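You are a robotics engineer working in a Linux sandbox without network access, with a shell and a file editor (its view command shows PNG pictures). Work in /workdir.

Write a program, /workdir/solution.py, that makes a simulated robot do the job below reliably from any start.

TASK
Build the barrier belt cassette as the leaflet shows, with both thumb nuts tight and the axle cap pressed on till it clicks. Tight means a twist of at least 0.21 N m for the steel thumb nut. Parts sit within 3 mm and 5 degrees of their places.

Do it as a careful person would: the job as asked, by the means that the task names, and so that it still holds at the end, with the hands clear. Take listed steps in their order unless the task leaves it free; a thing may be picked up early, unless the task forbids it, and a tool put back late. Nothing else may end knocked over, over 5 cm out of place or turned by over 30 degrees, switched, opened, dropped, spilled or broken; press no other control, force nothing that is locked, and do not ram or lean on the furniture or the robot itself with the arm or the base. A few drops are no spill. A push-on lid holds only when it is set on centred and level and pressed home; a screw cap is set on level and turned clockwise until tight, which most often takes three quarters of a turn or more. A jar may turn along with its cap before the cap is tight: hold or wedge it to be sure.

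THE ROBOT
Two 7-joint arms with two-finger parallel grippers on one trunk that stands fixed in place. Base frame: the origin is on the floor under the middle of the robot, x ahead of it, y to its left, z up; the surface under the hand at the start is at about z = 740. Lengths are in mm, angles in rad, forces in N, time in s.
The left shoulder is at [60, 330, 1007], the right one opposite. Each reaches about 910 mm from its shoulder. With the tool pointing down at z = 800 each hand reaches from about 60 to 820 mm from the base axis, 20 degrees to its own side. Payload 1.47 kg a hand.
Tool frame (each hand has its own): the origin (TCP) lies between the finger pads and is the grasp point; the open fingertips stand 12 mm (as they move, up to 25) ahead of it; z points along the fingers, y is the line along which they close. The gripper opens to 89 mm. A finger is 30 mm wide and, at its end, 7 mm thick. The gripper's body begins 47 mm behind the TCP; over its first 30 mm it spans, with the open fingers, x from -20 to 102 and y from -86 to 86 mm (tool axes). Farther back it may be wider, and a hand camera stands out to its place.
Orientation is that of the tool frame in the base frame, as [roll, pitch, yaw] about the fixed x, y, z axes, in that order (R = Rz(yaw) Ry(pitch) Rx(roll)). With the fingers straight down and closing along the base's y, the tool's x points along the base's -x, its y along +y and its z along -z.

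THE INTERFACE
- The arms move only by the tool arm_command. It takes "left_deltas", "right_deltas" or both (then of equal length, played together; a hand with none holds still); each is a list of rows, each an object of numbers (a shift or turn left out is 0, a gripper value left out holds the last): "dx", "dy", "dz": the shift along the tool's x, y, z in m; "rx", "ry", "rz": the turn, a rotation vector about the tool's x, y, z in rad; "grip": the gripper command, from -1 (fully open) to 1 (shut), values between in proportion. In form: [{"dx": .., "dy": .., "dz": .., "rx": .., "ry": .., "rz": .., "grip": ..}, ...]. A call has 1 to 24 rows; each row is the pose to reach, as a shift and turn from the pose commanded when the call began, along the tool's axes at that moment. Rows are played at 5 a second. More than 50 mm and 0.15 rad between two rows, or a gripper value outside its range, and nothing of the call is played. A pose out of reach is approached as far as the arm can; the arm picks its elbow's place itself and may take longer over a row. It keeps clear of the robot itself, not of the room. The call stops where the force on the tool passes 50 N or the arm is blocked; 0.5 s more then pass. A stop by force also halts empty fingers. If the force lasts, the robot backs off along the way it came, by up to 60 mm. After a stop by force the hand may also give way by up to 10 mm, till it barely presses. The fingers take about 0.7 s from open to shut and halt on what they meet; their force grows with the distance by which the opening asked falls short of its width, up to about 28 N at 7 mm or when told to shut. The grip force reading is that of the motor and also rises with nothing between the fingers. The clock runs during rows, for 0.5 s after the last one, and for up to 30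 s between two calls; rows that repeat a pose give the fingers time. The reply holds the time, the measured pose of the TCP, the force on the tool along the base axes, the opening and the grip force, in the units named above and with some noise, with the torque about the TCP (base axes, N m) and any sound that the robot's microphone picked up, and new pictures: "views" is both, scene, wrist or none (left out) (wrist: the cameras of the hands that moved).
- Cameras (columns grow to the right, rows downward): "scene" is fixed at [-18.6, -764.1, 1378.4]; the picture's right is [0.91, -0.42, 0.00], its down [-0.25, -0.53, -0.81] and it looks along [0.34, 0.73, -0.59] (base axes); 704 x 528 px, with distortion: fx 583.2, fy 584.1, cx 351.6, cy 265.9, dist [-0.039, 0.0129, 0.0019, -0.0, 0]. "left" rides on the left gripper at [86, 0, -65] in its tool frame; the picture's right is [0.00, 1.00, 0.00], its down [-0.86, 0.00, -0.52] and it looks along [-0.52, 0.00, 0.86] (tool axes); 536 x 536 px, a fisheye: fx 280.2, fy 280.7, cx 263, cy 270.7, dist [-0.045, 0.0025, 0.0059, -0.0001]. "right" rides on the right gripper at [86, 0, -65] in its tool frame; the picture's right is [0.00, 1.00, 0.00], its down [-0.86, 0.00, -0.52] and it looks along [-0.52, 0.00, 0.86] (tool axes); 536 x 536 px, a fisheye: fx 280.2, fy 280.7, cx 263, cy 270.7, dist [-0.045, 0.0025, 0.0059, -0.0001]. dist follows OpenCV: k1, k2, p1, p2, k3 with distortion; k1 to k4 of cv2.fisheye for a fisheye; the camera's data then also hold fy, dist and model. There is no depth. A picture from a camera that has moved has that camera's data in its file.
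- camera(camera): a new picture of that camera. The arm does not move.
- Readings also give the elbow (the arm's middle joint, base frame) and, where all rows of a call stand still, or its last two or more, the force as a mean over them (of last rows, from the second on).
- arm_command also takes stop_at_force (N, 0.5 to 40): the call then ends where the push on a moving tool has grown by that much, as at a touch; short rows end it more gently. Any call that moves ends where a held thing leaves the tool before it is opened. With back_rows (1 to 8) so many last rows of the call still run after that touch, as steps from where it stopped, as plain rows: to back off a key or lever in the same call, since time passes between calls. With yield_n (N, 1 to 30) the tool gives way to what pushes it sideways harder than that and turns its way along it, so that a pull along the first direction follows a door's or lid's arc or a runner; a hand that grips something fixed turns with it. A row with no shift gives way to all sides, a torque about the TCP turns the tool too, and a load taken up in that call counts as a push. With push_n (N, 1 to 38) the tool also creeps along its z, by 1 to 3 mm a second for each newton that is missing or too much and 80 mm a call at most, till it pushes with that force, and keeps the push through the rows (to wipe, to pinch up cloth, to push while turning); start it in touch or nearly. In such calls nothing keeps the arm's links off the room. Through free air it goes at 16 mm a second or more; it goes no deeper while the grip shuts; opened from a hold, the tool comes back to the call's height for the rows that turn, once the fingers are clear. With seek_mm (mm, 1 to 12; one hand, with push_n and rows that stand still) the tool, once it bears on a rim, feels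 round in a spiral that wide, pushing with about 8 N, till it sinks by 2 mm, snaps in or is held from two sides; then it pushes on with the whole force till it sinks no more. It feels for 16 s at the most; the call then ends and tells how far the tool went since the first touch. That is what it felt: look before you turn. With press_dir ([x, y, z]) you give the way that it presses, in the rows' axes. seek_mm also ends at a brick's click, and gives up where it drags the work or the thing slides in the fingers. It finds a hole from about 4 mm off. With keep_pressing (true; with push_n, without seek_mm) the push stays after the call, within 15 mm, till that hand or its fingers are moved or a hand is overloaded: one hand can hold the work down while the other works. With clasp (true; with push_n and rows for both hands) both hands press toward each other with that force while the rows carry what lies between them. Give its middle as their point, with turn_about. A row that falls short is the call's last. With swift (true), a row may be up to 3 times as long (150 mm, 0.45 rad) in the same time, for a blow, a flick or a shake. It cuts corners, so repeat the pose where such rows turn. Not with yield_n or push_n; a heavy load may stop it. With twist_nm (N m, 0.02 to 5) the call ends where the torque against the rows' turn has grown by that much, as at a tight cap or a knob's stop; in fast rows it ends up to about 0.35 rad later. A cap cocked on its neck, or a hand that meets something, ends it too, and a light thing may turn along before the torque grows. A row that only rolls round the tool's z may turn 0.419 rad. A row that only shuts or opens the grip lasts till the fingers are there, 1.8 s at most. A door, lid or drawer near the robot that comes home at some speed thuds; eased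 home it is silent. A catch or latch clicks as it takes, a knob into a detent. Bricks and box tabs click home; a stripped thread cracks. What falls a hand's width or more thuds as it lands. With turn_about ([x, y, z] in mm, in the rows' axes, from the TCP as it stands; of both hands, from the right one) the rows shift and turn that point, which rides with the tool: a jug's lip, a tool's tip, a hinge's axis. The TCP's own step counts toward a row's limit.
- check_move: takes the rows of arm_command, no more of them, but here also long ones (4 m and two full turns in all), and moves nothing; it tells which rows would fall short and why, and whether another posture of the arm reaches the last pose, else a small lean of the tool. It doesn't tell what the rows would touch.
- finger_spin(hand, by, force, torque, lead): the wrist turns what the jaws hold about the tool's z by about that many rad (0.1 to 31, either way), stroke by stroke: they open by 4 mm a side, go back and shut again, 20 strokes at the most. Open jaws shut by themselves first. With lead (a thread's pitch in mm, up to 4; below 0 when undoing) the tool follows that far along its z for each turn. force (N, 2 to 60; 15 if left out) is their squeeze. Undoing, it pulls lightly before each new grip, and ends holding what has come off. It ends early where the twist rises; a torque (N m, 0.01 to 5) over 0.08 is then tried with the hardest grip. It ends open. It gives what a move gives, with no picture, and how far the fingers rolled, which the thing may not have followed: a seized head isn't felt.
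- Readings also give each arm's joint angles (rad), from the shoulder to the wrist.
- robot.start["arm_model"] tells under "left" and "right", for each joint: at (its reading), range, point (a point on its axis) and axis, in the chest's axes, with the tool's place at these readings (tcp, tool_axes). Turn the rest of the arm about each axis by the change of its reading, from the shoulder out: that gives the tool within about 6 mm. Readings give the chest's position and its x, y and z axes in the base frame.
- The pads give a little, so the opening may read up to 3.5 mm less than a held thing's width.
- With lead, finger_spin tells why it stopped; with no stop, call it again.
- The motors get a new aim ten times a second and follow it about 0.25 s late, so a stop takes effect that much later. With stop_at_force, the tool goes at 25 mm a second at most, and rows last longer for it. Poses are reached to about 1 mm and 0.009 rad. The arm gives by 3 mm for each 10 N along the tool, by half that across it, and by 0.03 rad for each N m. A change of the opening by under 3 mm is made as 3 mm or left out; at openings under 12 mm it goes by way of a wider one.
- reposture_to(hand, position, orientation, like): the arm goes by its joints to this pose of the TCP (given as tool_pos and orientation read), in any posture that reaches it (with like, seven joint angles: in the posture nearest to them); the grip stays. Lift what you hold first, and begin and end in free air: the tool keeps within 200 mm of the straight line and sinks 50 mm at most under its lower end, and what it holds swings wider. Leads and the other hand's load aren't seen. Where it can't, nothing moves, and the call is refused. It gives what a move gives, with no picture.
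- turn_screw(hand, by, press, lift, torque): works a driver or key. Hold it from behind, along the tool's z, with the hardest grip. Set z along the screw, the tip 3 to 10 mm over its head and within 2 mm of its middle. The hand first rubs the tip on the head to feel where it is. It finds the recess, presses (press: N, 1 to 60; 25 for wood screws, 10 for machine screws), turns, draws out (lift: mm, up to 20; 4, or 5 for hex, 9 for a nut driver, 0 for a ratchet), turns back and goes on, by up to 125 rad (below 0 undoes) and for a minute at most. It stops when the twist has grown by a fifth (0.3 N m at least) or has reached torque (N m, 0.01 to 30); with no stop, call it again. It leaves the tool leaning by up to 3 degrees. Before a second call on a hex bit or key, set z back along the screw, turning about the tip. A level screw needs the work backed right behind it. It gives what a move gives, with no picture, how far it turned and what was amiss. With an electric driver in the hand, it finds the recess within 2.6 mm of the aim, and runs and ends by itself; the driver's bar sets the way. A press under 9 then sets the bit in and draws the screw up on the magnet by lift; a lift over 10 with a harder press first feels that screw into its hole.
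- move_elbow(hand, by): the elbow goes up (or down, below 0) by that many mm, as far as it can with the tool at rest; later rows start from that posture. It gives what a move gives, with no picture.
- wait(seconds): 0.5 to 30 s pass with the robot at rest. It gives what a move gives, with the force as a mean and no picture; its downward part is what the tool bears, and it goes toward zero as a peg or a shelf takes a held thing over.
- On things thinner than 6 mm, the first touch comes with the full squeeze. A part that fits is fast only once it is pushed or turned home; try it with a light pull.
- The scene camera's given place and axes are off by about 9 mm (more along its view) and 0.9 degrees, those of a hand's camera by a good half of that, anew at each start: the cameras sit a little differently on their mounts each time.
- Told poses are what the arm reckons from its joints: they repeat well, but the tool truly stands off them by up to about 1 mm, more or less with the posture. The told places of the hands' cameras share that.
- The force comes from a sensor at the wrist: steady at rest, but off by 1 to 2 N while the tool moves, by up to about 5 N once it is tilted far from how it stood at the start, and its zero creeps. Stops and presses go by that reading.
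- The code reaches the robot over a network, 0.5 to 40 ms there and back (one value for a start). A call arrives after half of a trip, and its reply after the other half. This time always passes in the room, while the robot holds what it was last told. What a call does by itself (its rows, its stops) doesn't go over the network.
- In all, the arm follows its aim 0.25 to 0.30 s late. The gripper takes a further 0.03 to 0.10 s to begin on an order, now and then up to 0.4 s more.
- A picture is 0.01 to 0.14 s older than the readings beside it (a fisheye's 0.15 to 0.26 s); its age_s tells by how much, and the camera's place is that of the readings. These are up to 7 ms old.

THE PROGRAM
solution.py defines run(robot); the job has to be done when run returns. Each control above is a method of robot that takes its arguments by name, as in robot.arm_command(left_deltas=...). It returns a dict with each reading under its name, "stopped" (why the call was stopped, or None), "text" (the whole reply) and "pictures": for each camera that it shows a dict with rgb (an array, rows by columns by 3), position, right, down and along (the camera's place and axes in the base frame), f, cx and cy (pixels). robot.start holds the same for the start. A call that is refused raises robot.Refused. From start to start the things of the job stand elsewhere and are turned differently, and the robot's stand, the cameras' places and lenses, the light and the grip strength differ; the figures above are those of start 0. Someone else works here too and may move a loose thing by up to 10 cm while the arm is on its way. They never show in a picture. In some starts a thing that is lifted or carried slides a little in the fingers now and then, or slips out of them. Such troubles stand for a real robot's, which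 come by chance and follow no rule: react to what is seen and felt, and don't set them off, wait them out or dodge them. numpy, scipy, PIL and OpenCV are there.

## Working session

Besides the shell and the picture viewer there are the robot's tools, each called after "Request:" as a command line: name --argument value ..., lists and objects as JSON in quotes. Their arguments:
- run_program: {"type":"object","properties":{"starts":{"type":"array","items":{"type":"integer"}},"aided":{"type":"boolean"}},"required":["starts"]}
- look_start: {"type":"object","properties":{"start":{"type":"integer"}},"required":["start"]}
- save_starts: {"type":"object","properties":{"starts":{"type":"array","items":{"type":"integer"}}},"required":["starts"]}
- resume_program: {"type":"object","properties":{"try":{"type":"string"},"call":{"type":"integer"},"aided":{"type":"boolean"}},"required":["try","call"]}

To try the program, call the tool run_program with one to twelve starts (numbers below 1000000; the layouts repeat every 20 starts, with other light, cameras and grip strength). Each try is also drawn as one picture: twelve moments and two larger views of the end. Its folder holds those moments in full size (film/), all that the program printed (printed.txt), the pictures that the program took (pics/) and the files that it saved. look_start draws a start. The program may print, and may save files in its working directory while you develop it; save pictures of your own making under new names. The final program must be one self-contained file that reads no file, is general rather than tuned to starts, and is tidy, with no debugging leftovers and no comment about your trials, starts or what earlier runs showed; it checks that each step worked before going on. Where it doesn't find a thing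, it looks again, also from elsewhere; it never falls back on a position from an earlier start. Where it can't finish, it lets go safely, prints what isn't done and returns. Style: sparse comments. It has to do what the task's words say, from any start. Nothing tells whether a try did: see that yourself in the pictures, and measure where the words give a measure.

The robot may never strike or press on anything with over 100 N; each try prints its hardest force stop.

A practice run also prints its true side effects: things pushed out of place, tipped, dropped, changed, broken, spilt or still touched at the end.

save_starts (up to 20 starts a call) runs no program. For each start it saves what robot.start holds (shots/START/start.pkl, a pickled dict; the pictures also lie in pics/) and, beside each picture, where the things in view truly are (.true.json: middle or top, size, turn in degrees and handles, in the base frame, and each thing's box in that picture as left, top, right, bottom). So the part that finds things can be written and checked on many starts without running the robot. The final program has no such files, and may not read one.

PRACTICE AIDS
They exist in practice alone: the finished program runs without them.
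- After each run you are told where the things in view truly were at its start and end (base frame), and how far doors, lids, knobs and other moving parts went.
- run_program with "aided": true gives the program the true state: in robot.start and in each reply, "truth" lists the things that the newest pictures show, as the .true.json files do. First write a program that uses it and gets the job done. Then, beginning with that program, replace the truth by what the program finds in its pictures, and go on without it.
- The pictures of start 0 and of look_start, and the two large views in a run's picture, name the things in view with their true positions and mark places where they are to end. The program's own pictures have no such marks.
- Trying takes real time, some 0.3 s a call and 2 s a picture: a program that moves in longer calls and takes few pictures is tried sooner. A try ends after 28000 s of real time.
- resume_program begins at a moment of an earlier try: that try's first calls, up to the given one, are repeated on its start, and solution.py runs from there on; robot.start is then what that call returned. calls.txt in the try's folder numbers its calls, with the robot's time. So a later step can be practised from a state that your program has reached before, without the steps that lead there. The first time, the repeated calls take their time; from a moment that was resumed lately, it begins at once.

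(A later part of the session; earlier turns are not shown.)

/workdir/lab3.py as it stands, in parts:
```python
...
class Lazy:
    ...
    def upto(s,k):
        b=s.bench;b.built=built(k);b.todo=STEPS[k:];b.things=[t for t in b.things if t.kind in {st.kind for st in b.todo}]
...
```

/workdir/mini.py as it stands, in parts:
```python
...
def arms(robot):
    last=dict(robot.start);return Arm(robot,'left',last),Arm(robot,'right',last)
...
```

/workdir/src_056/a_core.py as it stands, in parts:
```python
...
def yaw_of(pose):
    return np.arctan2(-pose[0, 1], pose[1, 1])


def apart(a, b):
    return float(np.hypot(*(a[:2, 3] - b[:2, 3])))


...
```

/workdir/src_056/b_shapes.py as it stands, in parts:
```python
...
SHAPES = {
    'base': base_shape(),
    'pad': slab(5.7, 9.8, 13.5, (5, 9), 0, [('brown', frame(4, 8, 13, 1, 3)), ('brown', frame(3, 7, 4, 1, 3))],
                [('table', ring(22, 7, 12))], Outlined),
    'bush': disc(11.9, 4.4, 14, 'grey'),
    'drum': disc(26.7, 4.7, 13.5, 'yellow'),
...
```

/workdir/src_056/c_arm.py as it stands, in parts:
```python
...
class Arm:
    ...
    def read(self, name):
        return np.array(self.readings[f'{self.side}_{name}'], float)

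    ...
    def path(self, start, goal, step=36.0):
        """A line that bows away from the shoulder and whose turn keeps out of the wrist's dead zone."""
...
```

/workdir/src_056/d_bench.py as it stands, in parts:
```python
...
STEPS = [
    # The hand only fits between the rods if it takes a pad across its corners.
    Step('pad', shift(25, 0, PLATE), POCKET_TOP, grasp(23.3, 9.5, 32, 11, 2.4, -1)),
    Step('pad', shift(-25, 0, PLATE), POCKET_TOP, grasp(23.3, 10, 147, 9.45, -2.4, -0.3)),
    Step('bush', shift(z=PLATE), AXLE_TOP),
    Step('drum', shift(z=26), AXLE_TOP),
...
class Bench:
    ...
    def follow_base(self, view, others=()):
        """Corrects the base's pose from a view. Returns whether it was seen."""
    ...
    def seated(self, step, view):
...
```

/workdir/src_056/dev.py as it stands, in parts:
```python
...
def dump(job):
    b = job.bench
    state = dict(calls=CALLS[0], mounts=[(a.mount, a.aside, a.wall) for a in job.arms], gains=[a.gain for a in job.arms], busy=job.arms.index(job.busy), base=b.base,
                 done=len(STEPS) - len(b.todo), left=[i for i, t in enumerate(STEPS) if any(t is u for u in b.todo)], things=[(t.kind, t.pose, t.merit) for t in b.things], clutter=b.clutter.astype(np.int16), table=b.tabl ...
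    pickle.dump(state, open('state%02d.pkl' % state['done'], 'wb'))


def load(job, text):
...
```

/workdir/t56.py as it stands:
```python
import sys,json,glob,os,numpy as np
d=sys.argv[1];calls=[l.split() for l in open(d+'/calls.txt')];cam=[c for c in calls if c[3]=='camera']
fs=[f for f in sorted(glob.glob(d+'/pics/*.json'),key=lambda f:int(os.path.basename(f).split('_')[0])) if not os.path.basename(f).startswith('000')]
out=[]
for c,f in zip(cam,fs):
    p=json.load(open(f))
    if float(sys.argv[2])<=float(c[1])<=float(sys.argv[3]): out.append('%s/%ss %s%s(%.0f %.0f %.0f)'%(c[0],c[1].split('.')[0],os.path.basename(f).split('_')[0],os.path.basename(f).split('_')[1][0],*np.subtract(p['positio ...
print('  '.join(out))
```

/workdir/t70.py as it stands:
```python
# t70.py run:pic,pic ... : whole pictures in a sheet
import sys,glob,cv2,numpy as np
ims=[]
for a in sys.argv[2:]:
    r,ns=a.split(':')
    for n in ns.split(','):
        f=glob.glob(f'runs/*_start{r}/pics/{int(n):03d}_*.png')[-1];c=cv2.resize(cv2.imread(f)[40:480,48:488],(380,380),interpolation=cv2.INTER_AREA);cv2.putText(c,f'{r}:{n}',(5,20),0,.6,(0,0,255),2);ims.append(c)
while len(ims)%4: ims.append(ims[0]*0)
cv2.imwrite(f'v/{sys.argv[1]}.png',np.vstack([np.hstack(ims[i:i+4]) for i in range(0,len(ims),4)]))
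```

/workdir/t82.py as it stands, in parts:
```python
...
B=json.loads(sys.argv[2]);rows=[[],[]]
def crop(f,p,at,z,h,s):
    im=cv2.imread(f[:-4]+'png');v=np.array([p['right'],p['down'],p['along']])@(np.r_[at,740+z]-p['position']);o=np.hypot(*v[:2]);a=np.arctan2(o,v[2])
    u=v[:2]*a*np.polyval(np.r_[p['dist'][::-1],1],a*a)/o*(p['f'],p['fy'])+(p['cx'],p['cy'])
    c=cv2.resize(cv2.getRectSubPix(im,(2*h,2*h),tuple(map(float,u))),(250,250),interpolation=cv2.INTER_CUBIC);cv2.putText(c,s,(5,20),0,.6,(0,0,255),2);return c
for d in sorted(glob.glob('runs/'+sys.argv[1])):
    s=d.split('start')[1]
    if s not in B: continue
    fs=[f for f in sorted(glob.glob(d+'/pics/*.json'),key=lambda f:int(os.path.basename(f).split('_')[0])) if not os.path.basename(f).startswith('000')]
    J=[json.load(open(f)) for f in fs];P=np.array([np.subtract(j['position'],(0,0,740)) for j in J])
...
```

View /workdir/v/inner.png

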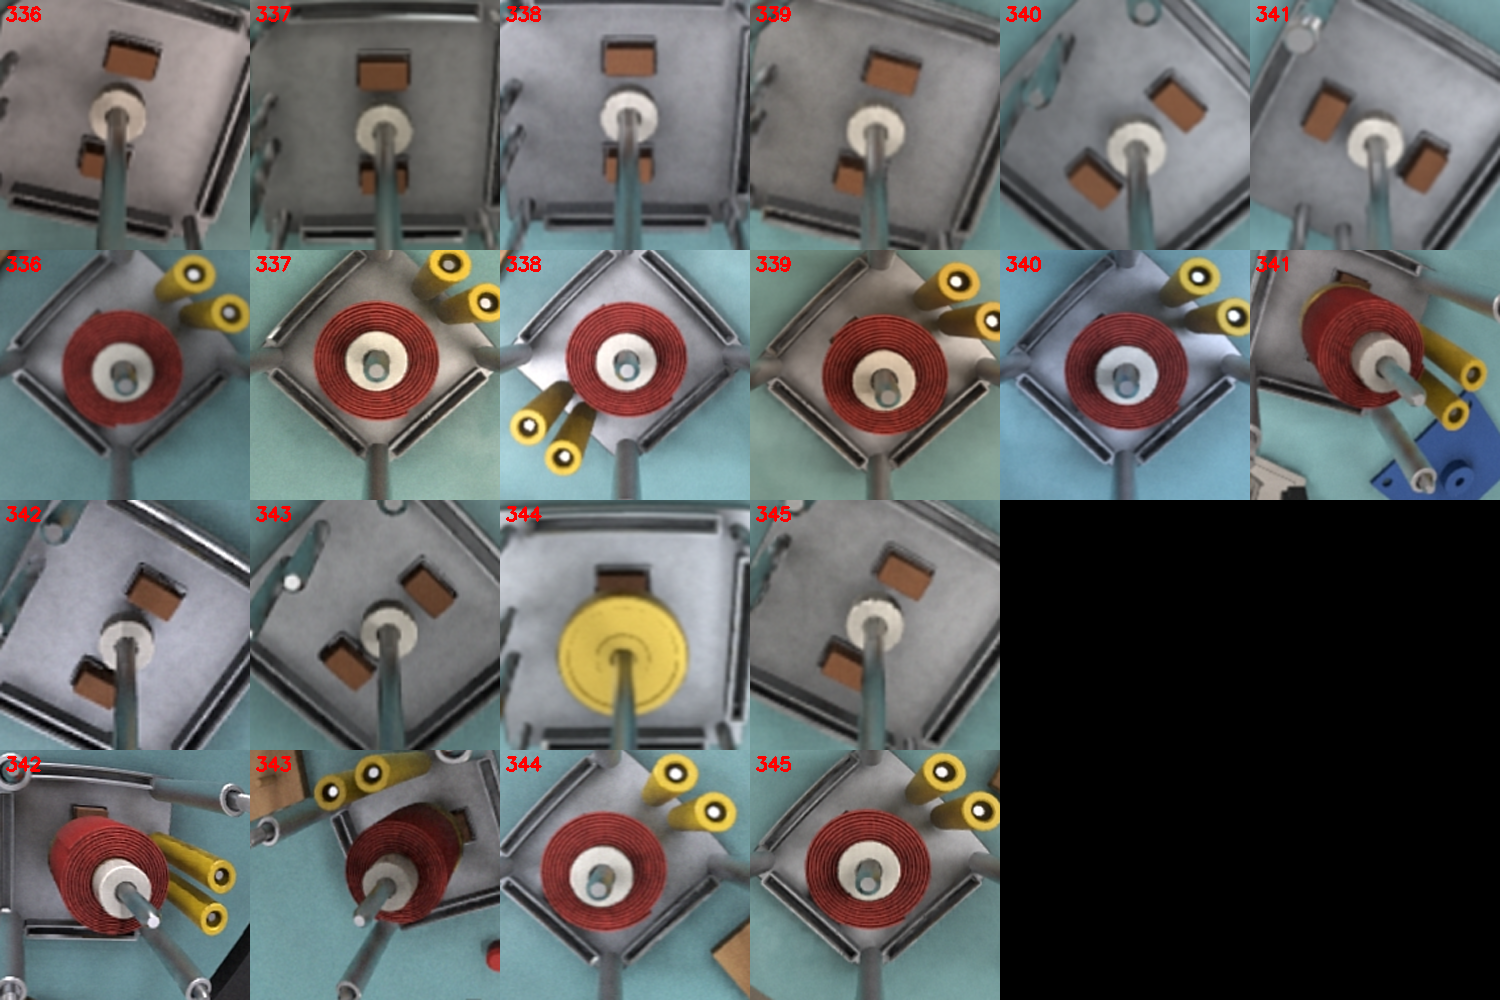

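View /workdir/v/inner2.png

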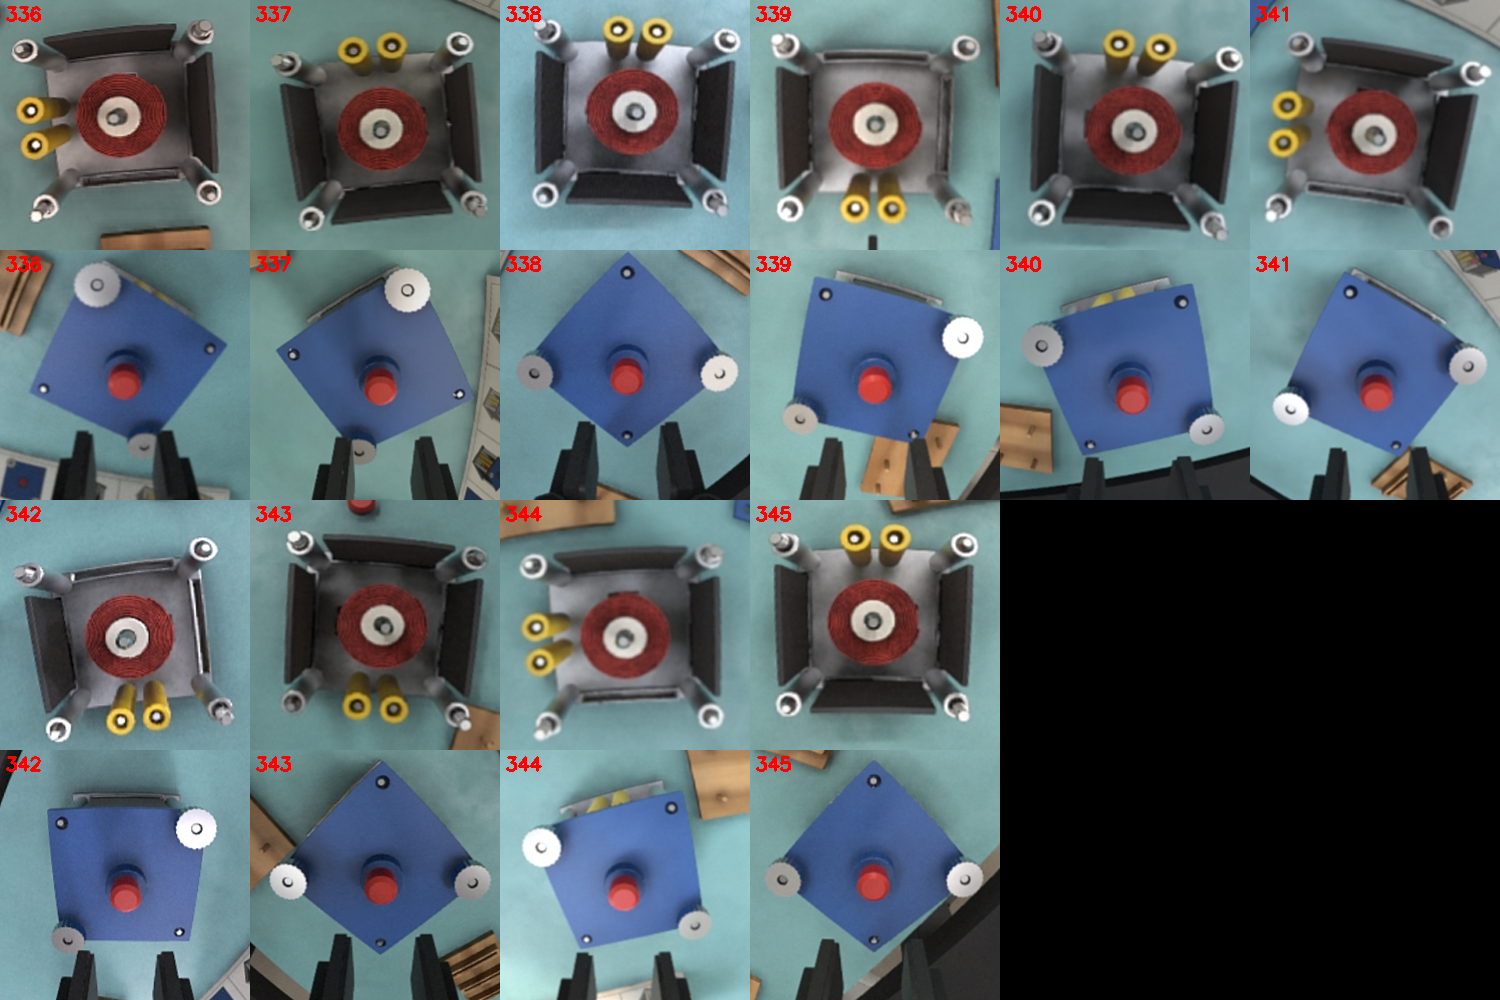

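View /workdir/runs/056_start339/film.png

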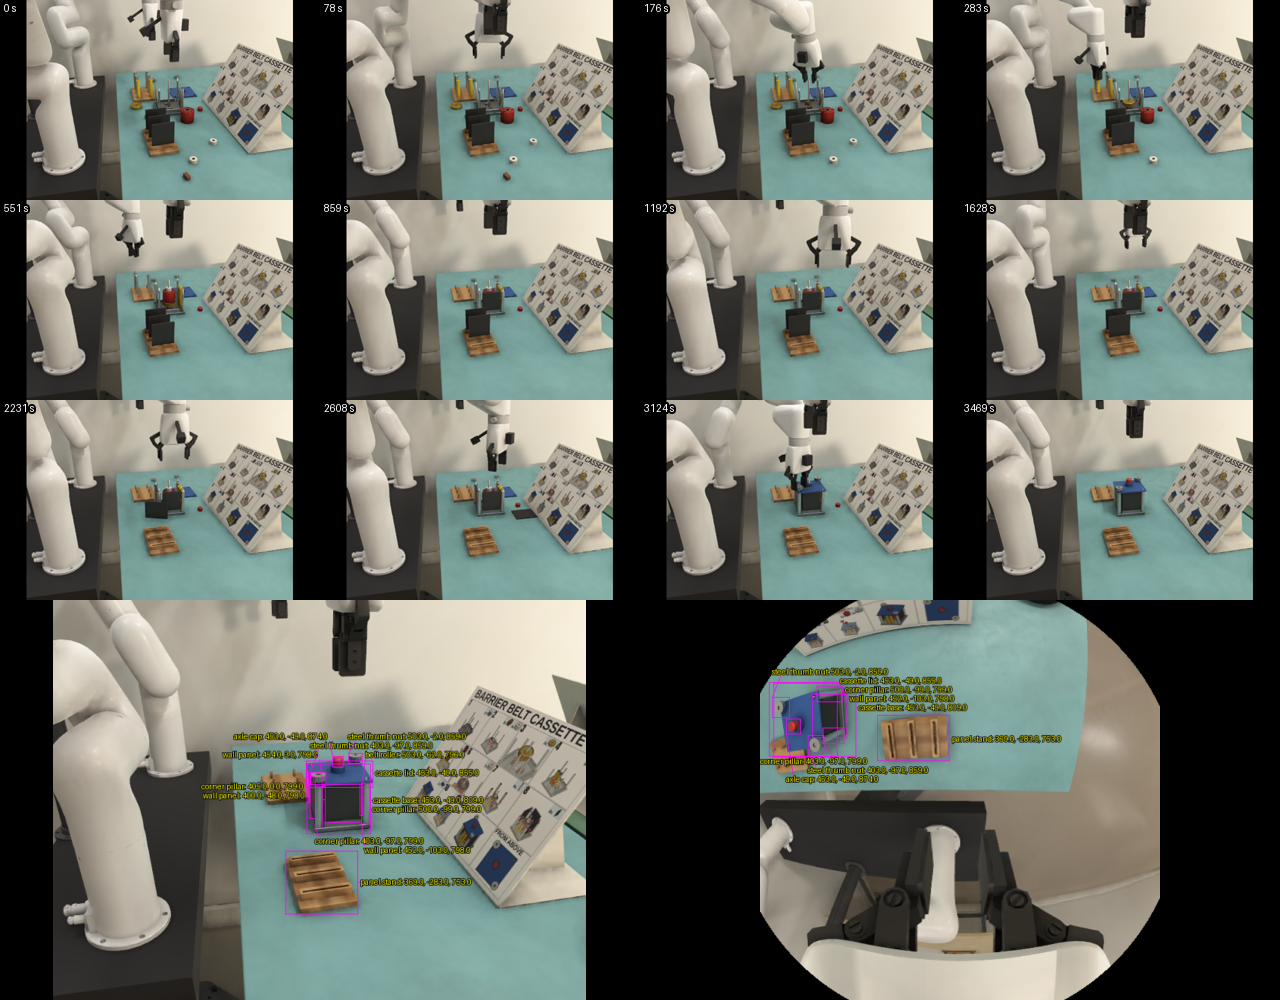

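```bash
cd /workdir && cat > t91.py <<'EOF'
# last pictures near the cassette in which the red spool still shows
import sys,json,glob,os,cv2,numpy as np
exec(open('t82.py').read().split('for d in sorted')[0])
rows=[]
for s in B:
    d=glob.glob(f'runs/056_start{s}')[0]
    fs=[f for f in sorted(glob.glob(d+'/pics/*.json'),key=lambda f:int(os.path.basename(f).split('_')[0])) if not os.path.basename(f).startswith('000')]
    J=[json.load(open(f)) for f in fs];P=np.array([np.subtract(j['position'],(0,0,740)) for j in J]);ok=[]
    for i in range(15,len(P)):
        if P[i,2]>290 and np.hypot(*(P[i,:2]-B[s]))<60:
            c=crop(fs[i],J[i],B[s],105,90,s).astype(int)
            if ((c[...,2]>c[...,1]+40)&(c[...,2]>c[...,0]+40)).mean()>0.04: ok.append(i)
    rows.append(np.vstack([crop(fs[i],J[i],B[s],105,100,s+':'+os.path.basename(fs[i])[:4]) for i in ok[-2:]]))
cv2.imwrite('v/x.png',np.hstack(rows))
EOF
python3 t91.py x '{"336":[380,-125],"342":[342,-161],"344":[356,40],"341":[504,40]}'; python3 t56.py runs/056_start339 700 900 | cut -c1-200; ls runs/056_start339/pics | grep png | sort -n | awk -F_ '$1>440 && $1<1500' | tr '\n' ' '
```

```text
425/707s 473r(458 -32 327)  448/746s 497r(456 -31 326)  455/756s 504r(353 -44 290)  458/760s 507r(492 6 325)  461/764s 511r(568 -122 289)  464/767s 514r(453 -218 325)  469/786s 519r(236 -162 289)  472
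446_left.png 457_left.png 464_right.png 467_right.png 473_right.png 497_right.png 504_right.png 507_right.png 511_right.png 514_right.png 519_right.png 522_right.png 525_right.png 528_right.png 534_right.png 537_right.png 540_right.png 543_right.png 548_right.png 551_right.png 554_right.png 557_right.png 564_left.png 567_left.png 570_left.png 573_left.png 580_right.png 583_right.png 586_right.png 589_right.png 595_right.png 598_right.png 601_right.png 604_right.png 618_right.png 621_right.png 624_right.png 627_right.png 641_right.png 644_right.png 647_right.png 650_right.png 655_right.png 658_right.png 662_right.png 665_right.png 670_right.png 673_right.png 676_right.png 679_right.png 685_left.png 688_left.png 691_left.png 695_left.png 701_left.png 704_left.png 707_left.png 710_left.png 717_right.png 720_right.png 723_right.png 726_right.png 732_right.png 735_right.png 738_right.png 741_right.png 747_left.png 750_left.png 753_left.png 756_left.png 763_left.png 766_left.png 769_left.png 772_left.png 779_right.png 782_right.png 785_right.png 788_right.png 793_right.png 796_right.png 799_right.png 802_right.png 808_right.png 811_right.png 814_right.png 817_right.png 823_left.png 826_left.png 829_left.png 832_left.png 838_left.png 841_left.png 844_left.png 848_left.png 854_left.png 857_left.png 860_left.png 863_left.png 870_right.png 873_right.png 876_right.png 879_right.png 884_right.png 887_right.png 891_right.png 894_right.png 900_left.png 903_left.png 906_left.png 909_left.png 915_left.png 918_left.png 921_left.png 924_left.png 930_left.png 933_left.png 937_left.png 940_left.png 947_right.png 950_right.png 953_right.png 956_right.png 962_left.png 965_left.png 968_left.png 971_left.png 977_left.png 980_left.png 983_left.png 987_left.png 993_right.png 996_right.png 1003_right.png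 1011_right.png 1019_right.png 1029_right.png 1044_right.png 1047_right.png 1050_right.png 1053_right.png 1057_right.png 1060_right.png 1067_right.png 1095_right.png 1122_right.png 1130_right.png 1146_right.png 1149_right.png 1152_right.png 1155_right.png 1159_right.png 1162_right.png 1169_right.png 1176_right.png 1183_right.png 1191_right.png 1221_right.png 1224_right.png 1227_right.png 1230_right.png 1234_right.png 1237_right.png 1244_right.png 1251_right.png 1258_right.png 1266_right.png 1269_right.png 1272_right.png 1276_right.png 1280_right.png 1283_right.png 1294_right.png 1297_right.png 1300_right.png 1303_right.png 1307_right.png 1310_right.png 1316_right.png 1329_right.png 1333_right.png 1341_right.png 1344_right.png 1347_right.png 1350_right.png 1356_right.png 1359_right.png 1362_right.png 1365_right.png 1376_right.png 1395_right.png 1398_right.png 1401_right.png 1404_right.png 1408_right.png 1411_right.png 1423_right.png 1426_right.png 1429_right.png 1432_right.png 1437_right.png 1440_right.png 1443_right.png 1446_right.png 1451_right.png 1454_right.png 1457_right.png 1460_right.png 1465_right.png 1468_right.png 1471_right.png 1474_right.png 1490_right.png 1493_right.png 1496_right.png 1499_right.png 
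```

View /workdir/v/x.png

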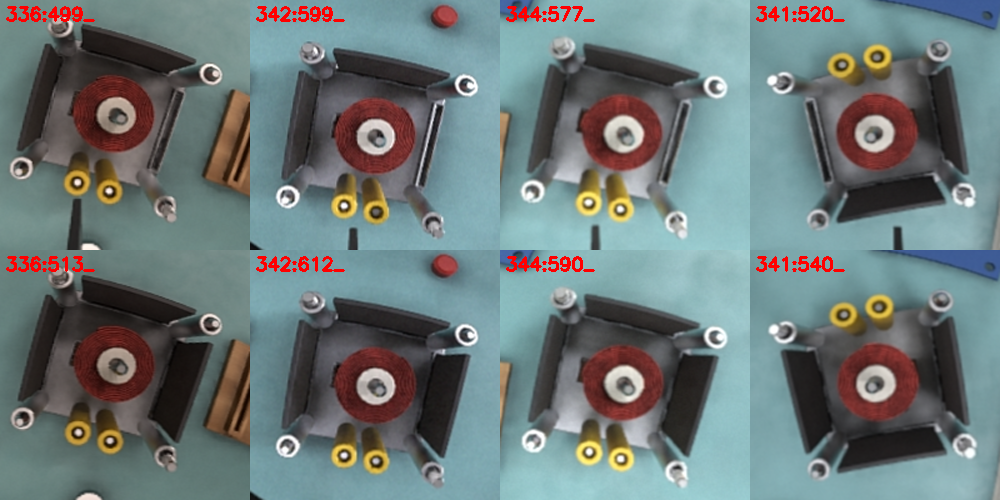

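```bash
cd /workdir && python3 t70.py sheet 339:464,467,473,497,504,507,511,514,993,996,1003,1011 ; cp v/sheet.png v/sheet1.png; python3 t70.py sheet 339:1019,1029,1067,1095,1122,1130,1251,1258,1329,1333,1376,1395; awk '$2>695 && $2<750' runs/056_start339/calls.txt | tr '\n' ';'
```

```text
417 696.1 s arm_command;418 696.9 s arm_command;419 696.9 s camera;420 699.9 s arm_command;421 701.0 s arm_command;422 702.3 s arm_command;423 706.9 s arm_command;424 707.6 s arm_command;425 707.6 s camera;426 710.3 s arm_command;427 711.2 s arm_command;428 716.6 s arm_command;429 717.3 s arm_command;430 718.2 s arm_command;431 719.9 s arm_command;432 720.8 s arm_command;433 724.0 s arm_command;434 724.9 s arm_command;435 727.0 s arm_command;436 728.0 s arm_command;437 730.1 s arm_command;438 731.0 s arm_command;439 733.3 s arm_command;440 734.2 s arm_command;441 736.4 s arm_command;442 737.3 s arm_command;443 738.5 s arm_command;444 739.9 s arm_command;445 743.8 s arm_command;446 745.7 s arm_command;447 746.5 s arm_command;448 746.5 s camera;449 747.5 s arm_command;450 749.8 s arm_command;
```

View /workdir/v/sheet1.png

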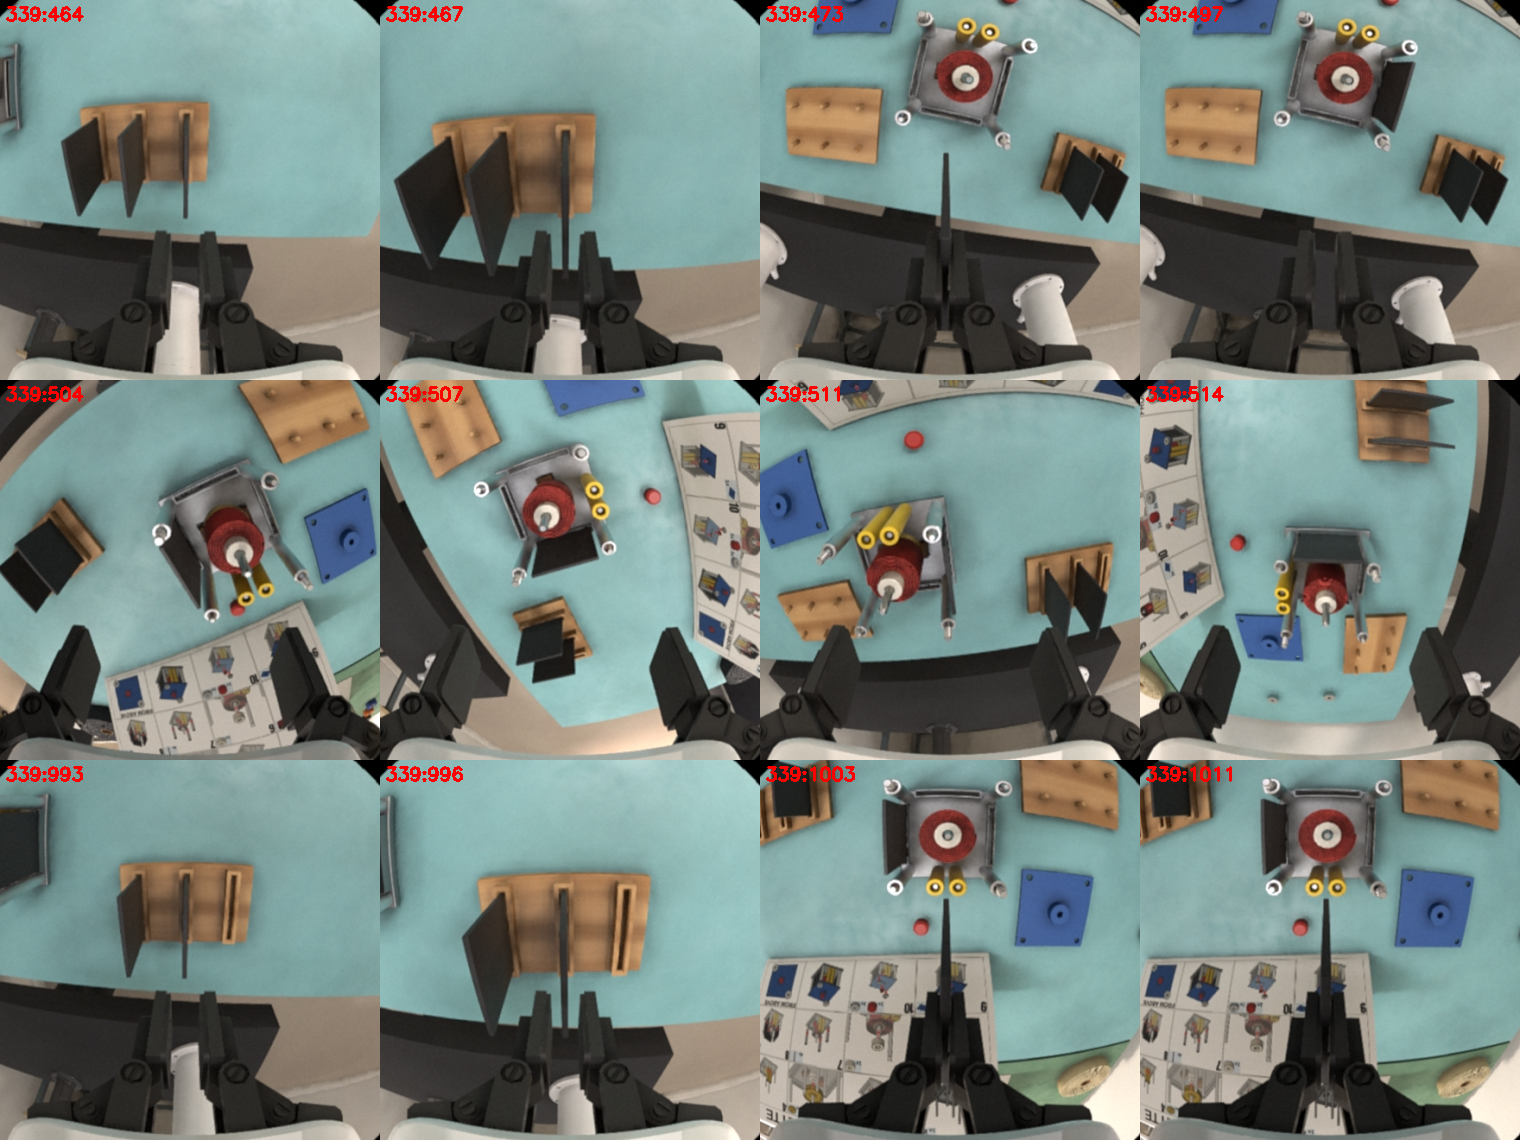

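View /workdir/v/sheet.png

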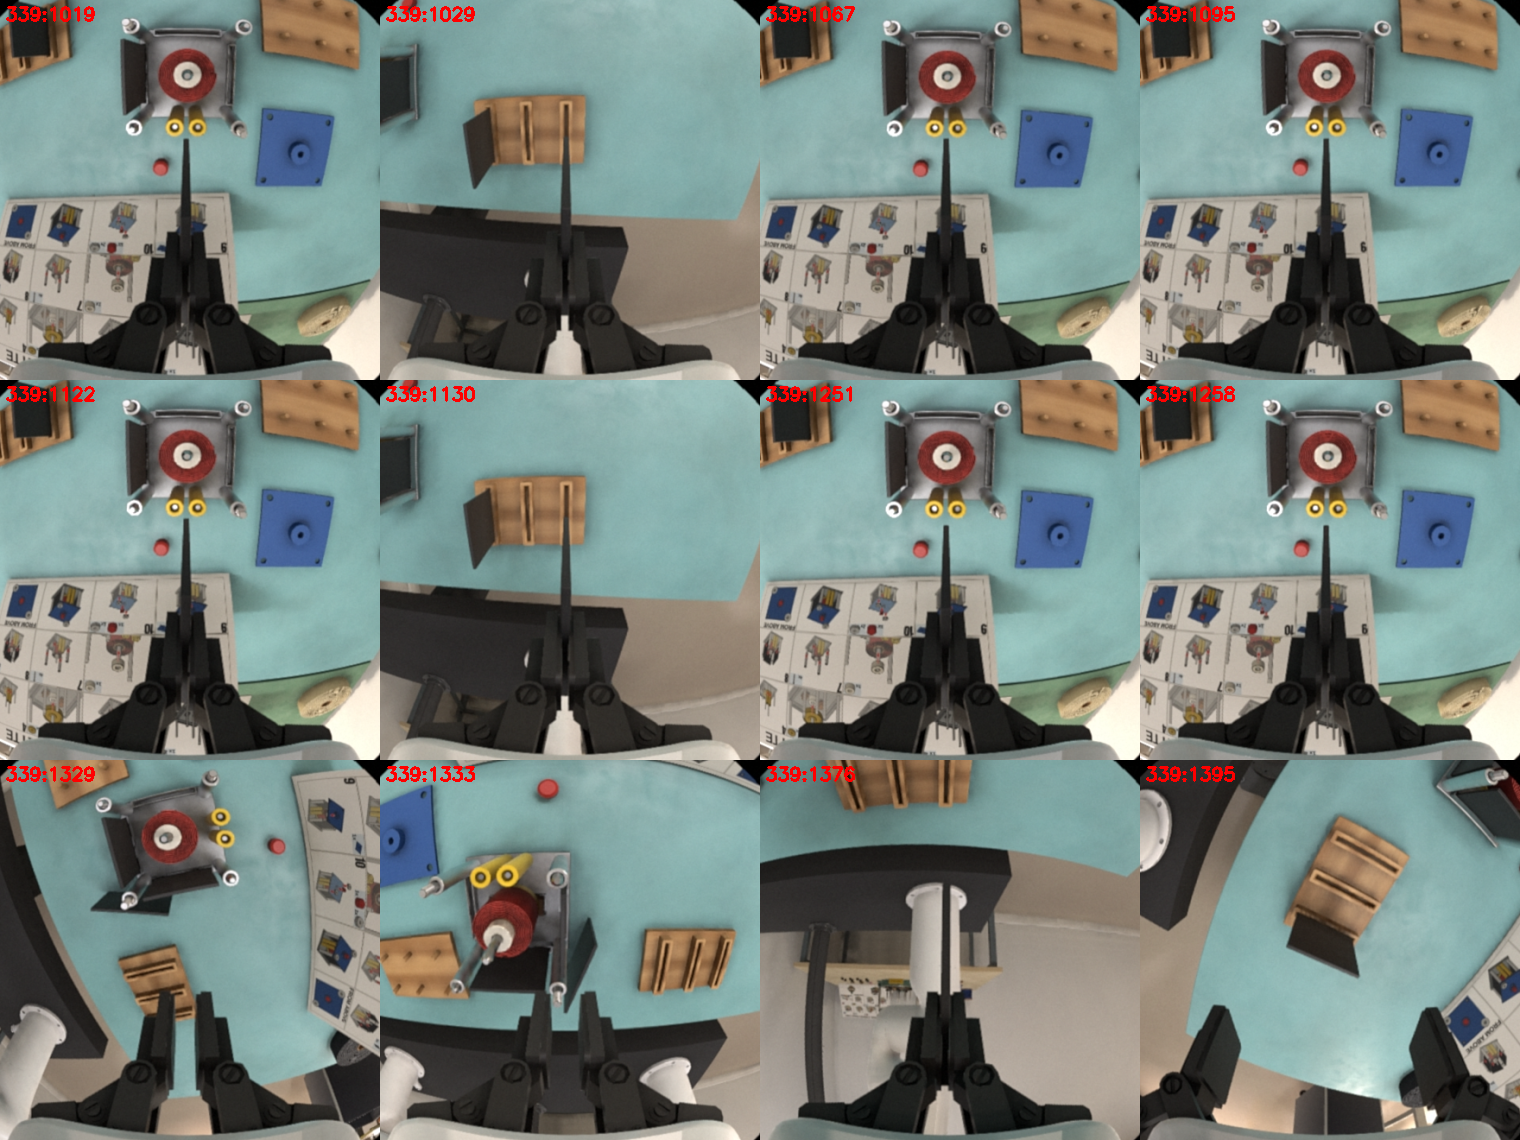

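```bash
cd /workdir; cat > t92.py <<'EOF'
import time
exec(open('/workdir/lab4.py').read())
np.set_printoptions(precision=2,suppress=True,linewidth=200)
V=Lazy('056_start339');V.upto(12);b=V.bench
pickle.dump(dict(mounts={k:(a.mount,a.gain) for k,a in V.arms.items()},base=b.base,things=[(t.kind,t.pose,t.merit) for t in b.things],clutter=b.clutter,table=b.table),open(V.d+'/cal.pkl','wb'))
def log(*a): print('   ',*[('(%.1f %.1f %.1f @%.1f)'%(*i[:3,3],np.degrees(yaw_of(i))) if isinstance(i,np.ndarray) and i.shape==(4,4) else np.round(i,3) if not isinstance(i,str) else i) for i in a])
step=STEPS[12];print(step.seat[:3,3],b.base[:3,3])
for n in (497,504,507,511,514,1044,1047,1050,1053,1266,1269,1272,1276):
    V.arms['right'].gap=10 if n==497 else 88.7
    v=V[n];print(n,apart(v.eye,b.base).round())
    if n==497: b.follow_base(v,[(SHAPES['panel'],b.base@step.seat)])
    print('      ',b.seated(step,v))
EOF
python3 t92.py; grep -n "'panel'" -B1 -A12 src/b_shapes.py | sed -n 1,60p; grep -n "def colour_match" -A16 src/b_vision.py; grep -n "'dark'" src/b_vision.py
```

```text
[-52.3   0.   12. ] [452.25 -48.49   0.  ]
222-    'pillar': tube(7.7, 93.5, 'grey'),
223:    'panel': slab(36.7, 1.9, 92, (12, 5), 12, [('dark', line((-41, 0, z), (41, 0, z), 9)) for z in (91, 55, 20)],
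224-                  [('brown', frame(30, 14, 0, 4, 0))]),
225-    'lid': Shape([block(60, 60, 6), post(15.7, 20)],
226-                 [frame(60, 60, 6, 12, 12), ring(15.7, 20), ring(4.85, 20, 12)]
227-                 + [ring(4.9, 6, 8, x, y) for x, y in CORNERS],
228-                 spots=[('blue', frame(45, 45, 6, 3, 3))], ground=[('table', frame(70, 70, 0, 3, 3))]),
229-}
230:FEET = {'panel': frame(36.7, 1.9, 0, 0, 7), 'roller': ring(8.3, 0, 24), 'pillar': ring(7.7, 0, 24)}
231-HELD_SHAPES = {**SHAPES, **{kind: SHAPES[kind] + Shape([], [foot]) for kind, foot in FEET.items()}}
232-
233-# The parts as they look from any side; the first solid is the one to grip.
234-WHOLE_SHAPES = {
235-    'pad': brick(5.7, 9.8, 13.5, (4, 6)),
236-    'bush': barrel(11.9, 14, bore=4.4),
237-    'drum': barrel(26.8, 13.5, bore=4.7),
238-    'spool': barrel(27.3, 50.3, bore=11.4),
239-    'nut': barrel(14.5, 16.6, 6, 4.1, (0, 16.6)) + Shape([post(8, 6)], [ring(8, 0, 10)], [post(8, 6)]),
240-    'cap': barrel(10.6, 14.5, bore=4.2, ends=(0,)) + Shape([post(8.3, 17, 14.5)], [ring(8.3, 17, 12)]),
241-    'roller': barrel(8.3, 88, bore=4.45),
242-    'pillar': barrel(7.7, 93.5, bore=4.45),
243:    'panel': brick(36.7, 1.9, 92, (9, 0)),
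244-    'lid': Shape(SHAPES['lid'].solids[::-1], SHAPES['lid'].rims),
245-}
146:def colour_match(view, shape, pose, others=()):
147-    """The worst share of a group of the shape's spots that have their colour."""
148-    shares = [1.0]
149-    for groups, hiding, unseen in ((shape.spots, others, 0.0), (shape.ground, [(shape, pose), *others], 1.0)):
150-        for colour, spots in groups:
151-            points = carry(pose, spots[:, :3])
152-            points = points[view.shows(points, hiding)]
153-            enough = len(points) >= len(spots) / 3
154-            shares.append(sample(view.colours[colour], view.project(points)).mean() if enough else unseen)
155-    return min(shares)
156-
157-
158-def candidates(view, shape, around, reach, yaws, step=2.0, count=4):
159-    """The likeliest poses of a standing shape within reach of a pose, by edge directions and colours."""
160-    edges = np.vstack(shape.rims)
161-    edges = edges[np.abs(edges[:, 5]) < 0.5][::len(edges) // 130 + 1]
162-    spots = shape.spots + shape.ground
57:            'dark': ramp(light, -0.1, -0.5),Traceback (most recent call last):
  File "/workdir/t92.py", line 10, in <module>
    v=V[n];print(n,apart(v.eye,b.base).round())
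                   ^^^^^^^^^^^^^^^^^^^^^^^^^
AttributeError: 'float' object has no attribute 'round'
```

```bash
cd /workdir && sed -i 's/apart(v.eye,b.base).round()/round(apart(v.eye,b.base))/' t92.py && python3 t92.py; grep -n "^def slab" -A8 src/b_shapes.py; sed -n 35,75p src/b_vision.py; grep -l "0.97\|wedge" t*.py; grep -n "^def refine" -A14 src/b_vision.py
```

```text
[-52.3   0.   12. ] [452.25 -48.49   0.  ]
497 17
      base (452.9 -49.3 -0.7 @88.4) 0.75 (452.6 -49.0 -0.7 @88.4)
      seated (0.1 1.5 -0.1 @-0.1) 0.355 1.0
       False
504 99
      seated (0.7 1.3 0.8 @-0.3) 0.473 0.994
       False
507 67
      seated (0.2 0.7 0.6 @2.0) 0.543 1.0
       True
511 135
      seated (0.2 1.2 0.9 @1.9) 0.5 0.814
       False
514 168
      seated (-0.7 -0.2 -0.6 @0.4) 0.38 1.0
       False
1044 229
      seated (-0.5 0.9 -2.8 @-3.3) 0.433 1.0
       False
1047 212
      seated (0.0 0.3 -0.2 @0.1) 0.513 1.0
       True
1050 359
      seated (-0.2 0.1 -0.0 @0.9) 0.72 0.985
       True
1053 408
      seated (0.3 0.0 -1.8 @-0.9) 0.483 1.0
       False
1266 97
      seated (-0.1 1.3 2.0 @-0.3) 0.786 0.99
       True
1269 63
      seated (-0.7 0.5 2.5 @0.4) 0.786 1.0
       True
1272 139
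      seated (0.2 0.7 0.1 @1.9) 0.365 1.0
       False
1276 174
      seated (-0.4 0.5 -1.0 @-0.2) 0.74 1.0
       True
169:def slab(half_x, half_y, height, counts, foot, spots, ground, style=Shape):
170-    """A box that stands sunk up to the height of its foot."""
171-    corners = [(a * half_x, b * half_y) for a in (-1, 1) for b in (-1, 1)]
172-    rims = [frame(half_x, half_y, height, *counts), frame(half_x, half_y, foot, counts[0], 0 if foot else counts[1])]
173-    rims += [line((*at, foot), (*at, height), int(height / 15) + 2) for at in corners]
174-    return style([block(half_x, half_y, height)], rims, spots=spots, ground=ground)
175-
176-
177-def barrel(radius, high, low=0.0, bore=0.0, ends=None):
        self.colours = self.classify()

    @property
    def eye(self):
        return self.told @ self.arm.mount

    def classify(self):
        """How well each pixel matches each colour, judged against the table's own."""
        red, green, blue = cv2.split(np.log(cv2.GaussianBlur(self.image, (0, 0), 0.7) + 8))
        warm, cool, light = red - green, blue - green, np.maximum(red, green)
        table = (warm < -0.13) & (cool - warm > 0.1) & (cool < 0.2) & (light > 4)
        if table.sum() < 500:
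            raise Failed('the table is not in view')
        teal = np.median(warm[table])
        warm, cool, light = warm - teal, cool - np.median(cool[table]), light - np.median(light[table])
        return {
            'table': ramp(warm, 0.18, 0.11) * ramp(abs(cool), 0.17, 0.09) * ramp(light, -0.9, -0.7),
            'grey': ramp(warm, 0.1, 0.18) * ramp(warm, 0.5, 0.4) * ramp(abs(cool), 0.2, 0.13) * ramp(light, -0.7, -0.5),
            'brown': ramp(warm, 0.34, 0.44) * ramp(warm, 0.9, 0.8) * ramp(cool, -0.1, -0.17) * ramp(cool, -0.58, -0.45),
            'yellow': ramp(cool, -0.35, -0.5),
            'red': ramp(warm, 0.75, 0.95),
            'blue': ramp(cool, 0.15, 0.28),
            'dark': ramp(light, -0.1, -0.5),
        }

    def pixels(self, seen):
        """Projects points given in the camera's frame."""
        off = np.hypot(seen[..., 0], seen[..., 1]) + 1e-9
        angle = np.arctan2(off, seen[..., 2])
        return seen[..., :2] * (angle * np.polyval(self.lens, angle ** 2) / off)[..., None] * self.focal + self.centre

    def project(self, points):
        return self.pixels(carry(inverse(self.eye), points))

    def inside(self, pixels):
        size = self.image.shape[0]
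        off = pixels - size / 2
        return (np.abs(off).max(-1) < size / 2 - 5) & (np.linalg.norm(off, axis=-1) < 0.53 * size)

    def shows(self, points, things=()):
        """Which points are in the picture and hidden neither by the hand nor by the (shape, pose) things."""
t23.py
t36.py
138:def refine(view, shape, pose, others=(), spread=(5, 5, 0.1, 0.5), widths=(4, 2.5, 1.5, 1.5)):
139-    """Fits x, y, yaw and height of a standing thing."""
140-    def place(values):
141-        return pose @ flat(*values)
142-    values, support = fit([Sighting(view, shape, place, others)], spread, widths)
143-    return place(values), support[0]
144-
145-
146-def colour_match(view, shape, pose, others=()):
147-    """The worst share of a group of the shape's spots that have their colour."""
148-    shares = [1.0]
149-    for groups, hiding, unseen in ((shape.spots, others, 0.0), (shape.ground, [(shape, pose), *others], 1.0)):
150-        for colour, spots in groups:
151-            points = carry(pose, spots[:, :3])
152-            points = points[view.shows(points, hiding)]
```

```bash
cd /workdir && grep -l "wedged\|seated" t*.py | tr '\n' ' '; for f in $(grep -l "wedged\|seated" t[6-8]*.py); do echo "--- $f"; cut -c1-260 $f | head -20; done; grep -H -B3 "TROUBLE it is not in its place" runs/0[345]*/log.txt | grep -E "seated|TROUBLE" | cut -c1-150 | tail -30
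```

```text
t30.py t92.py 
```

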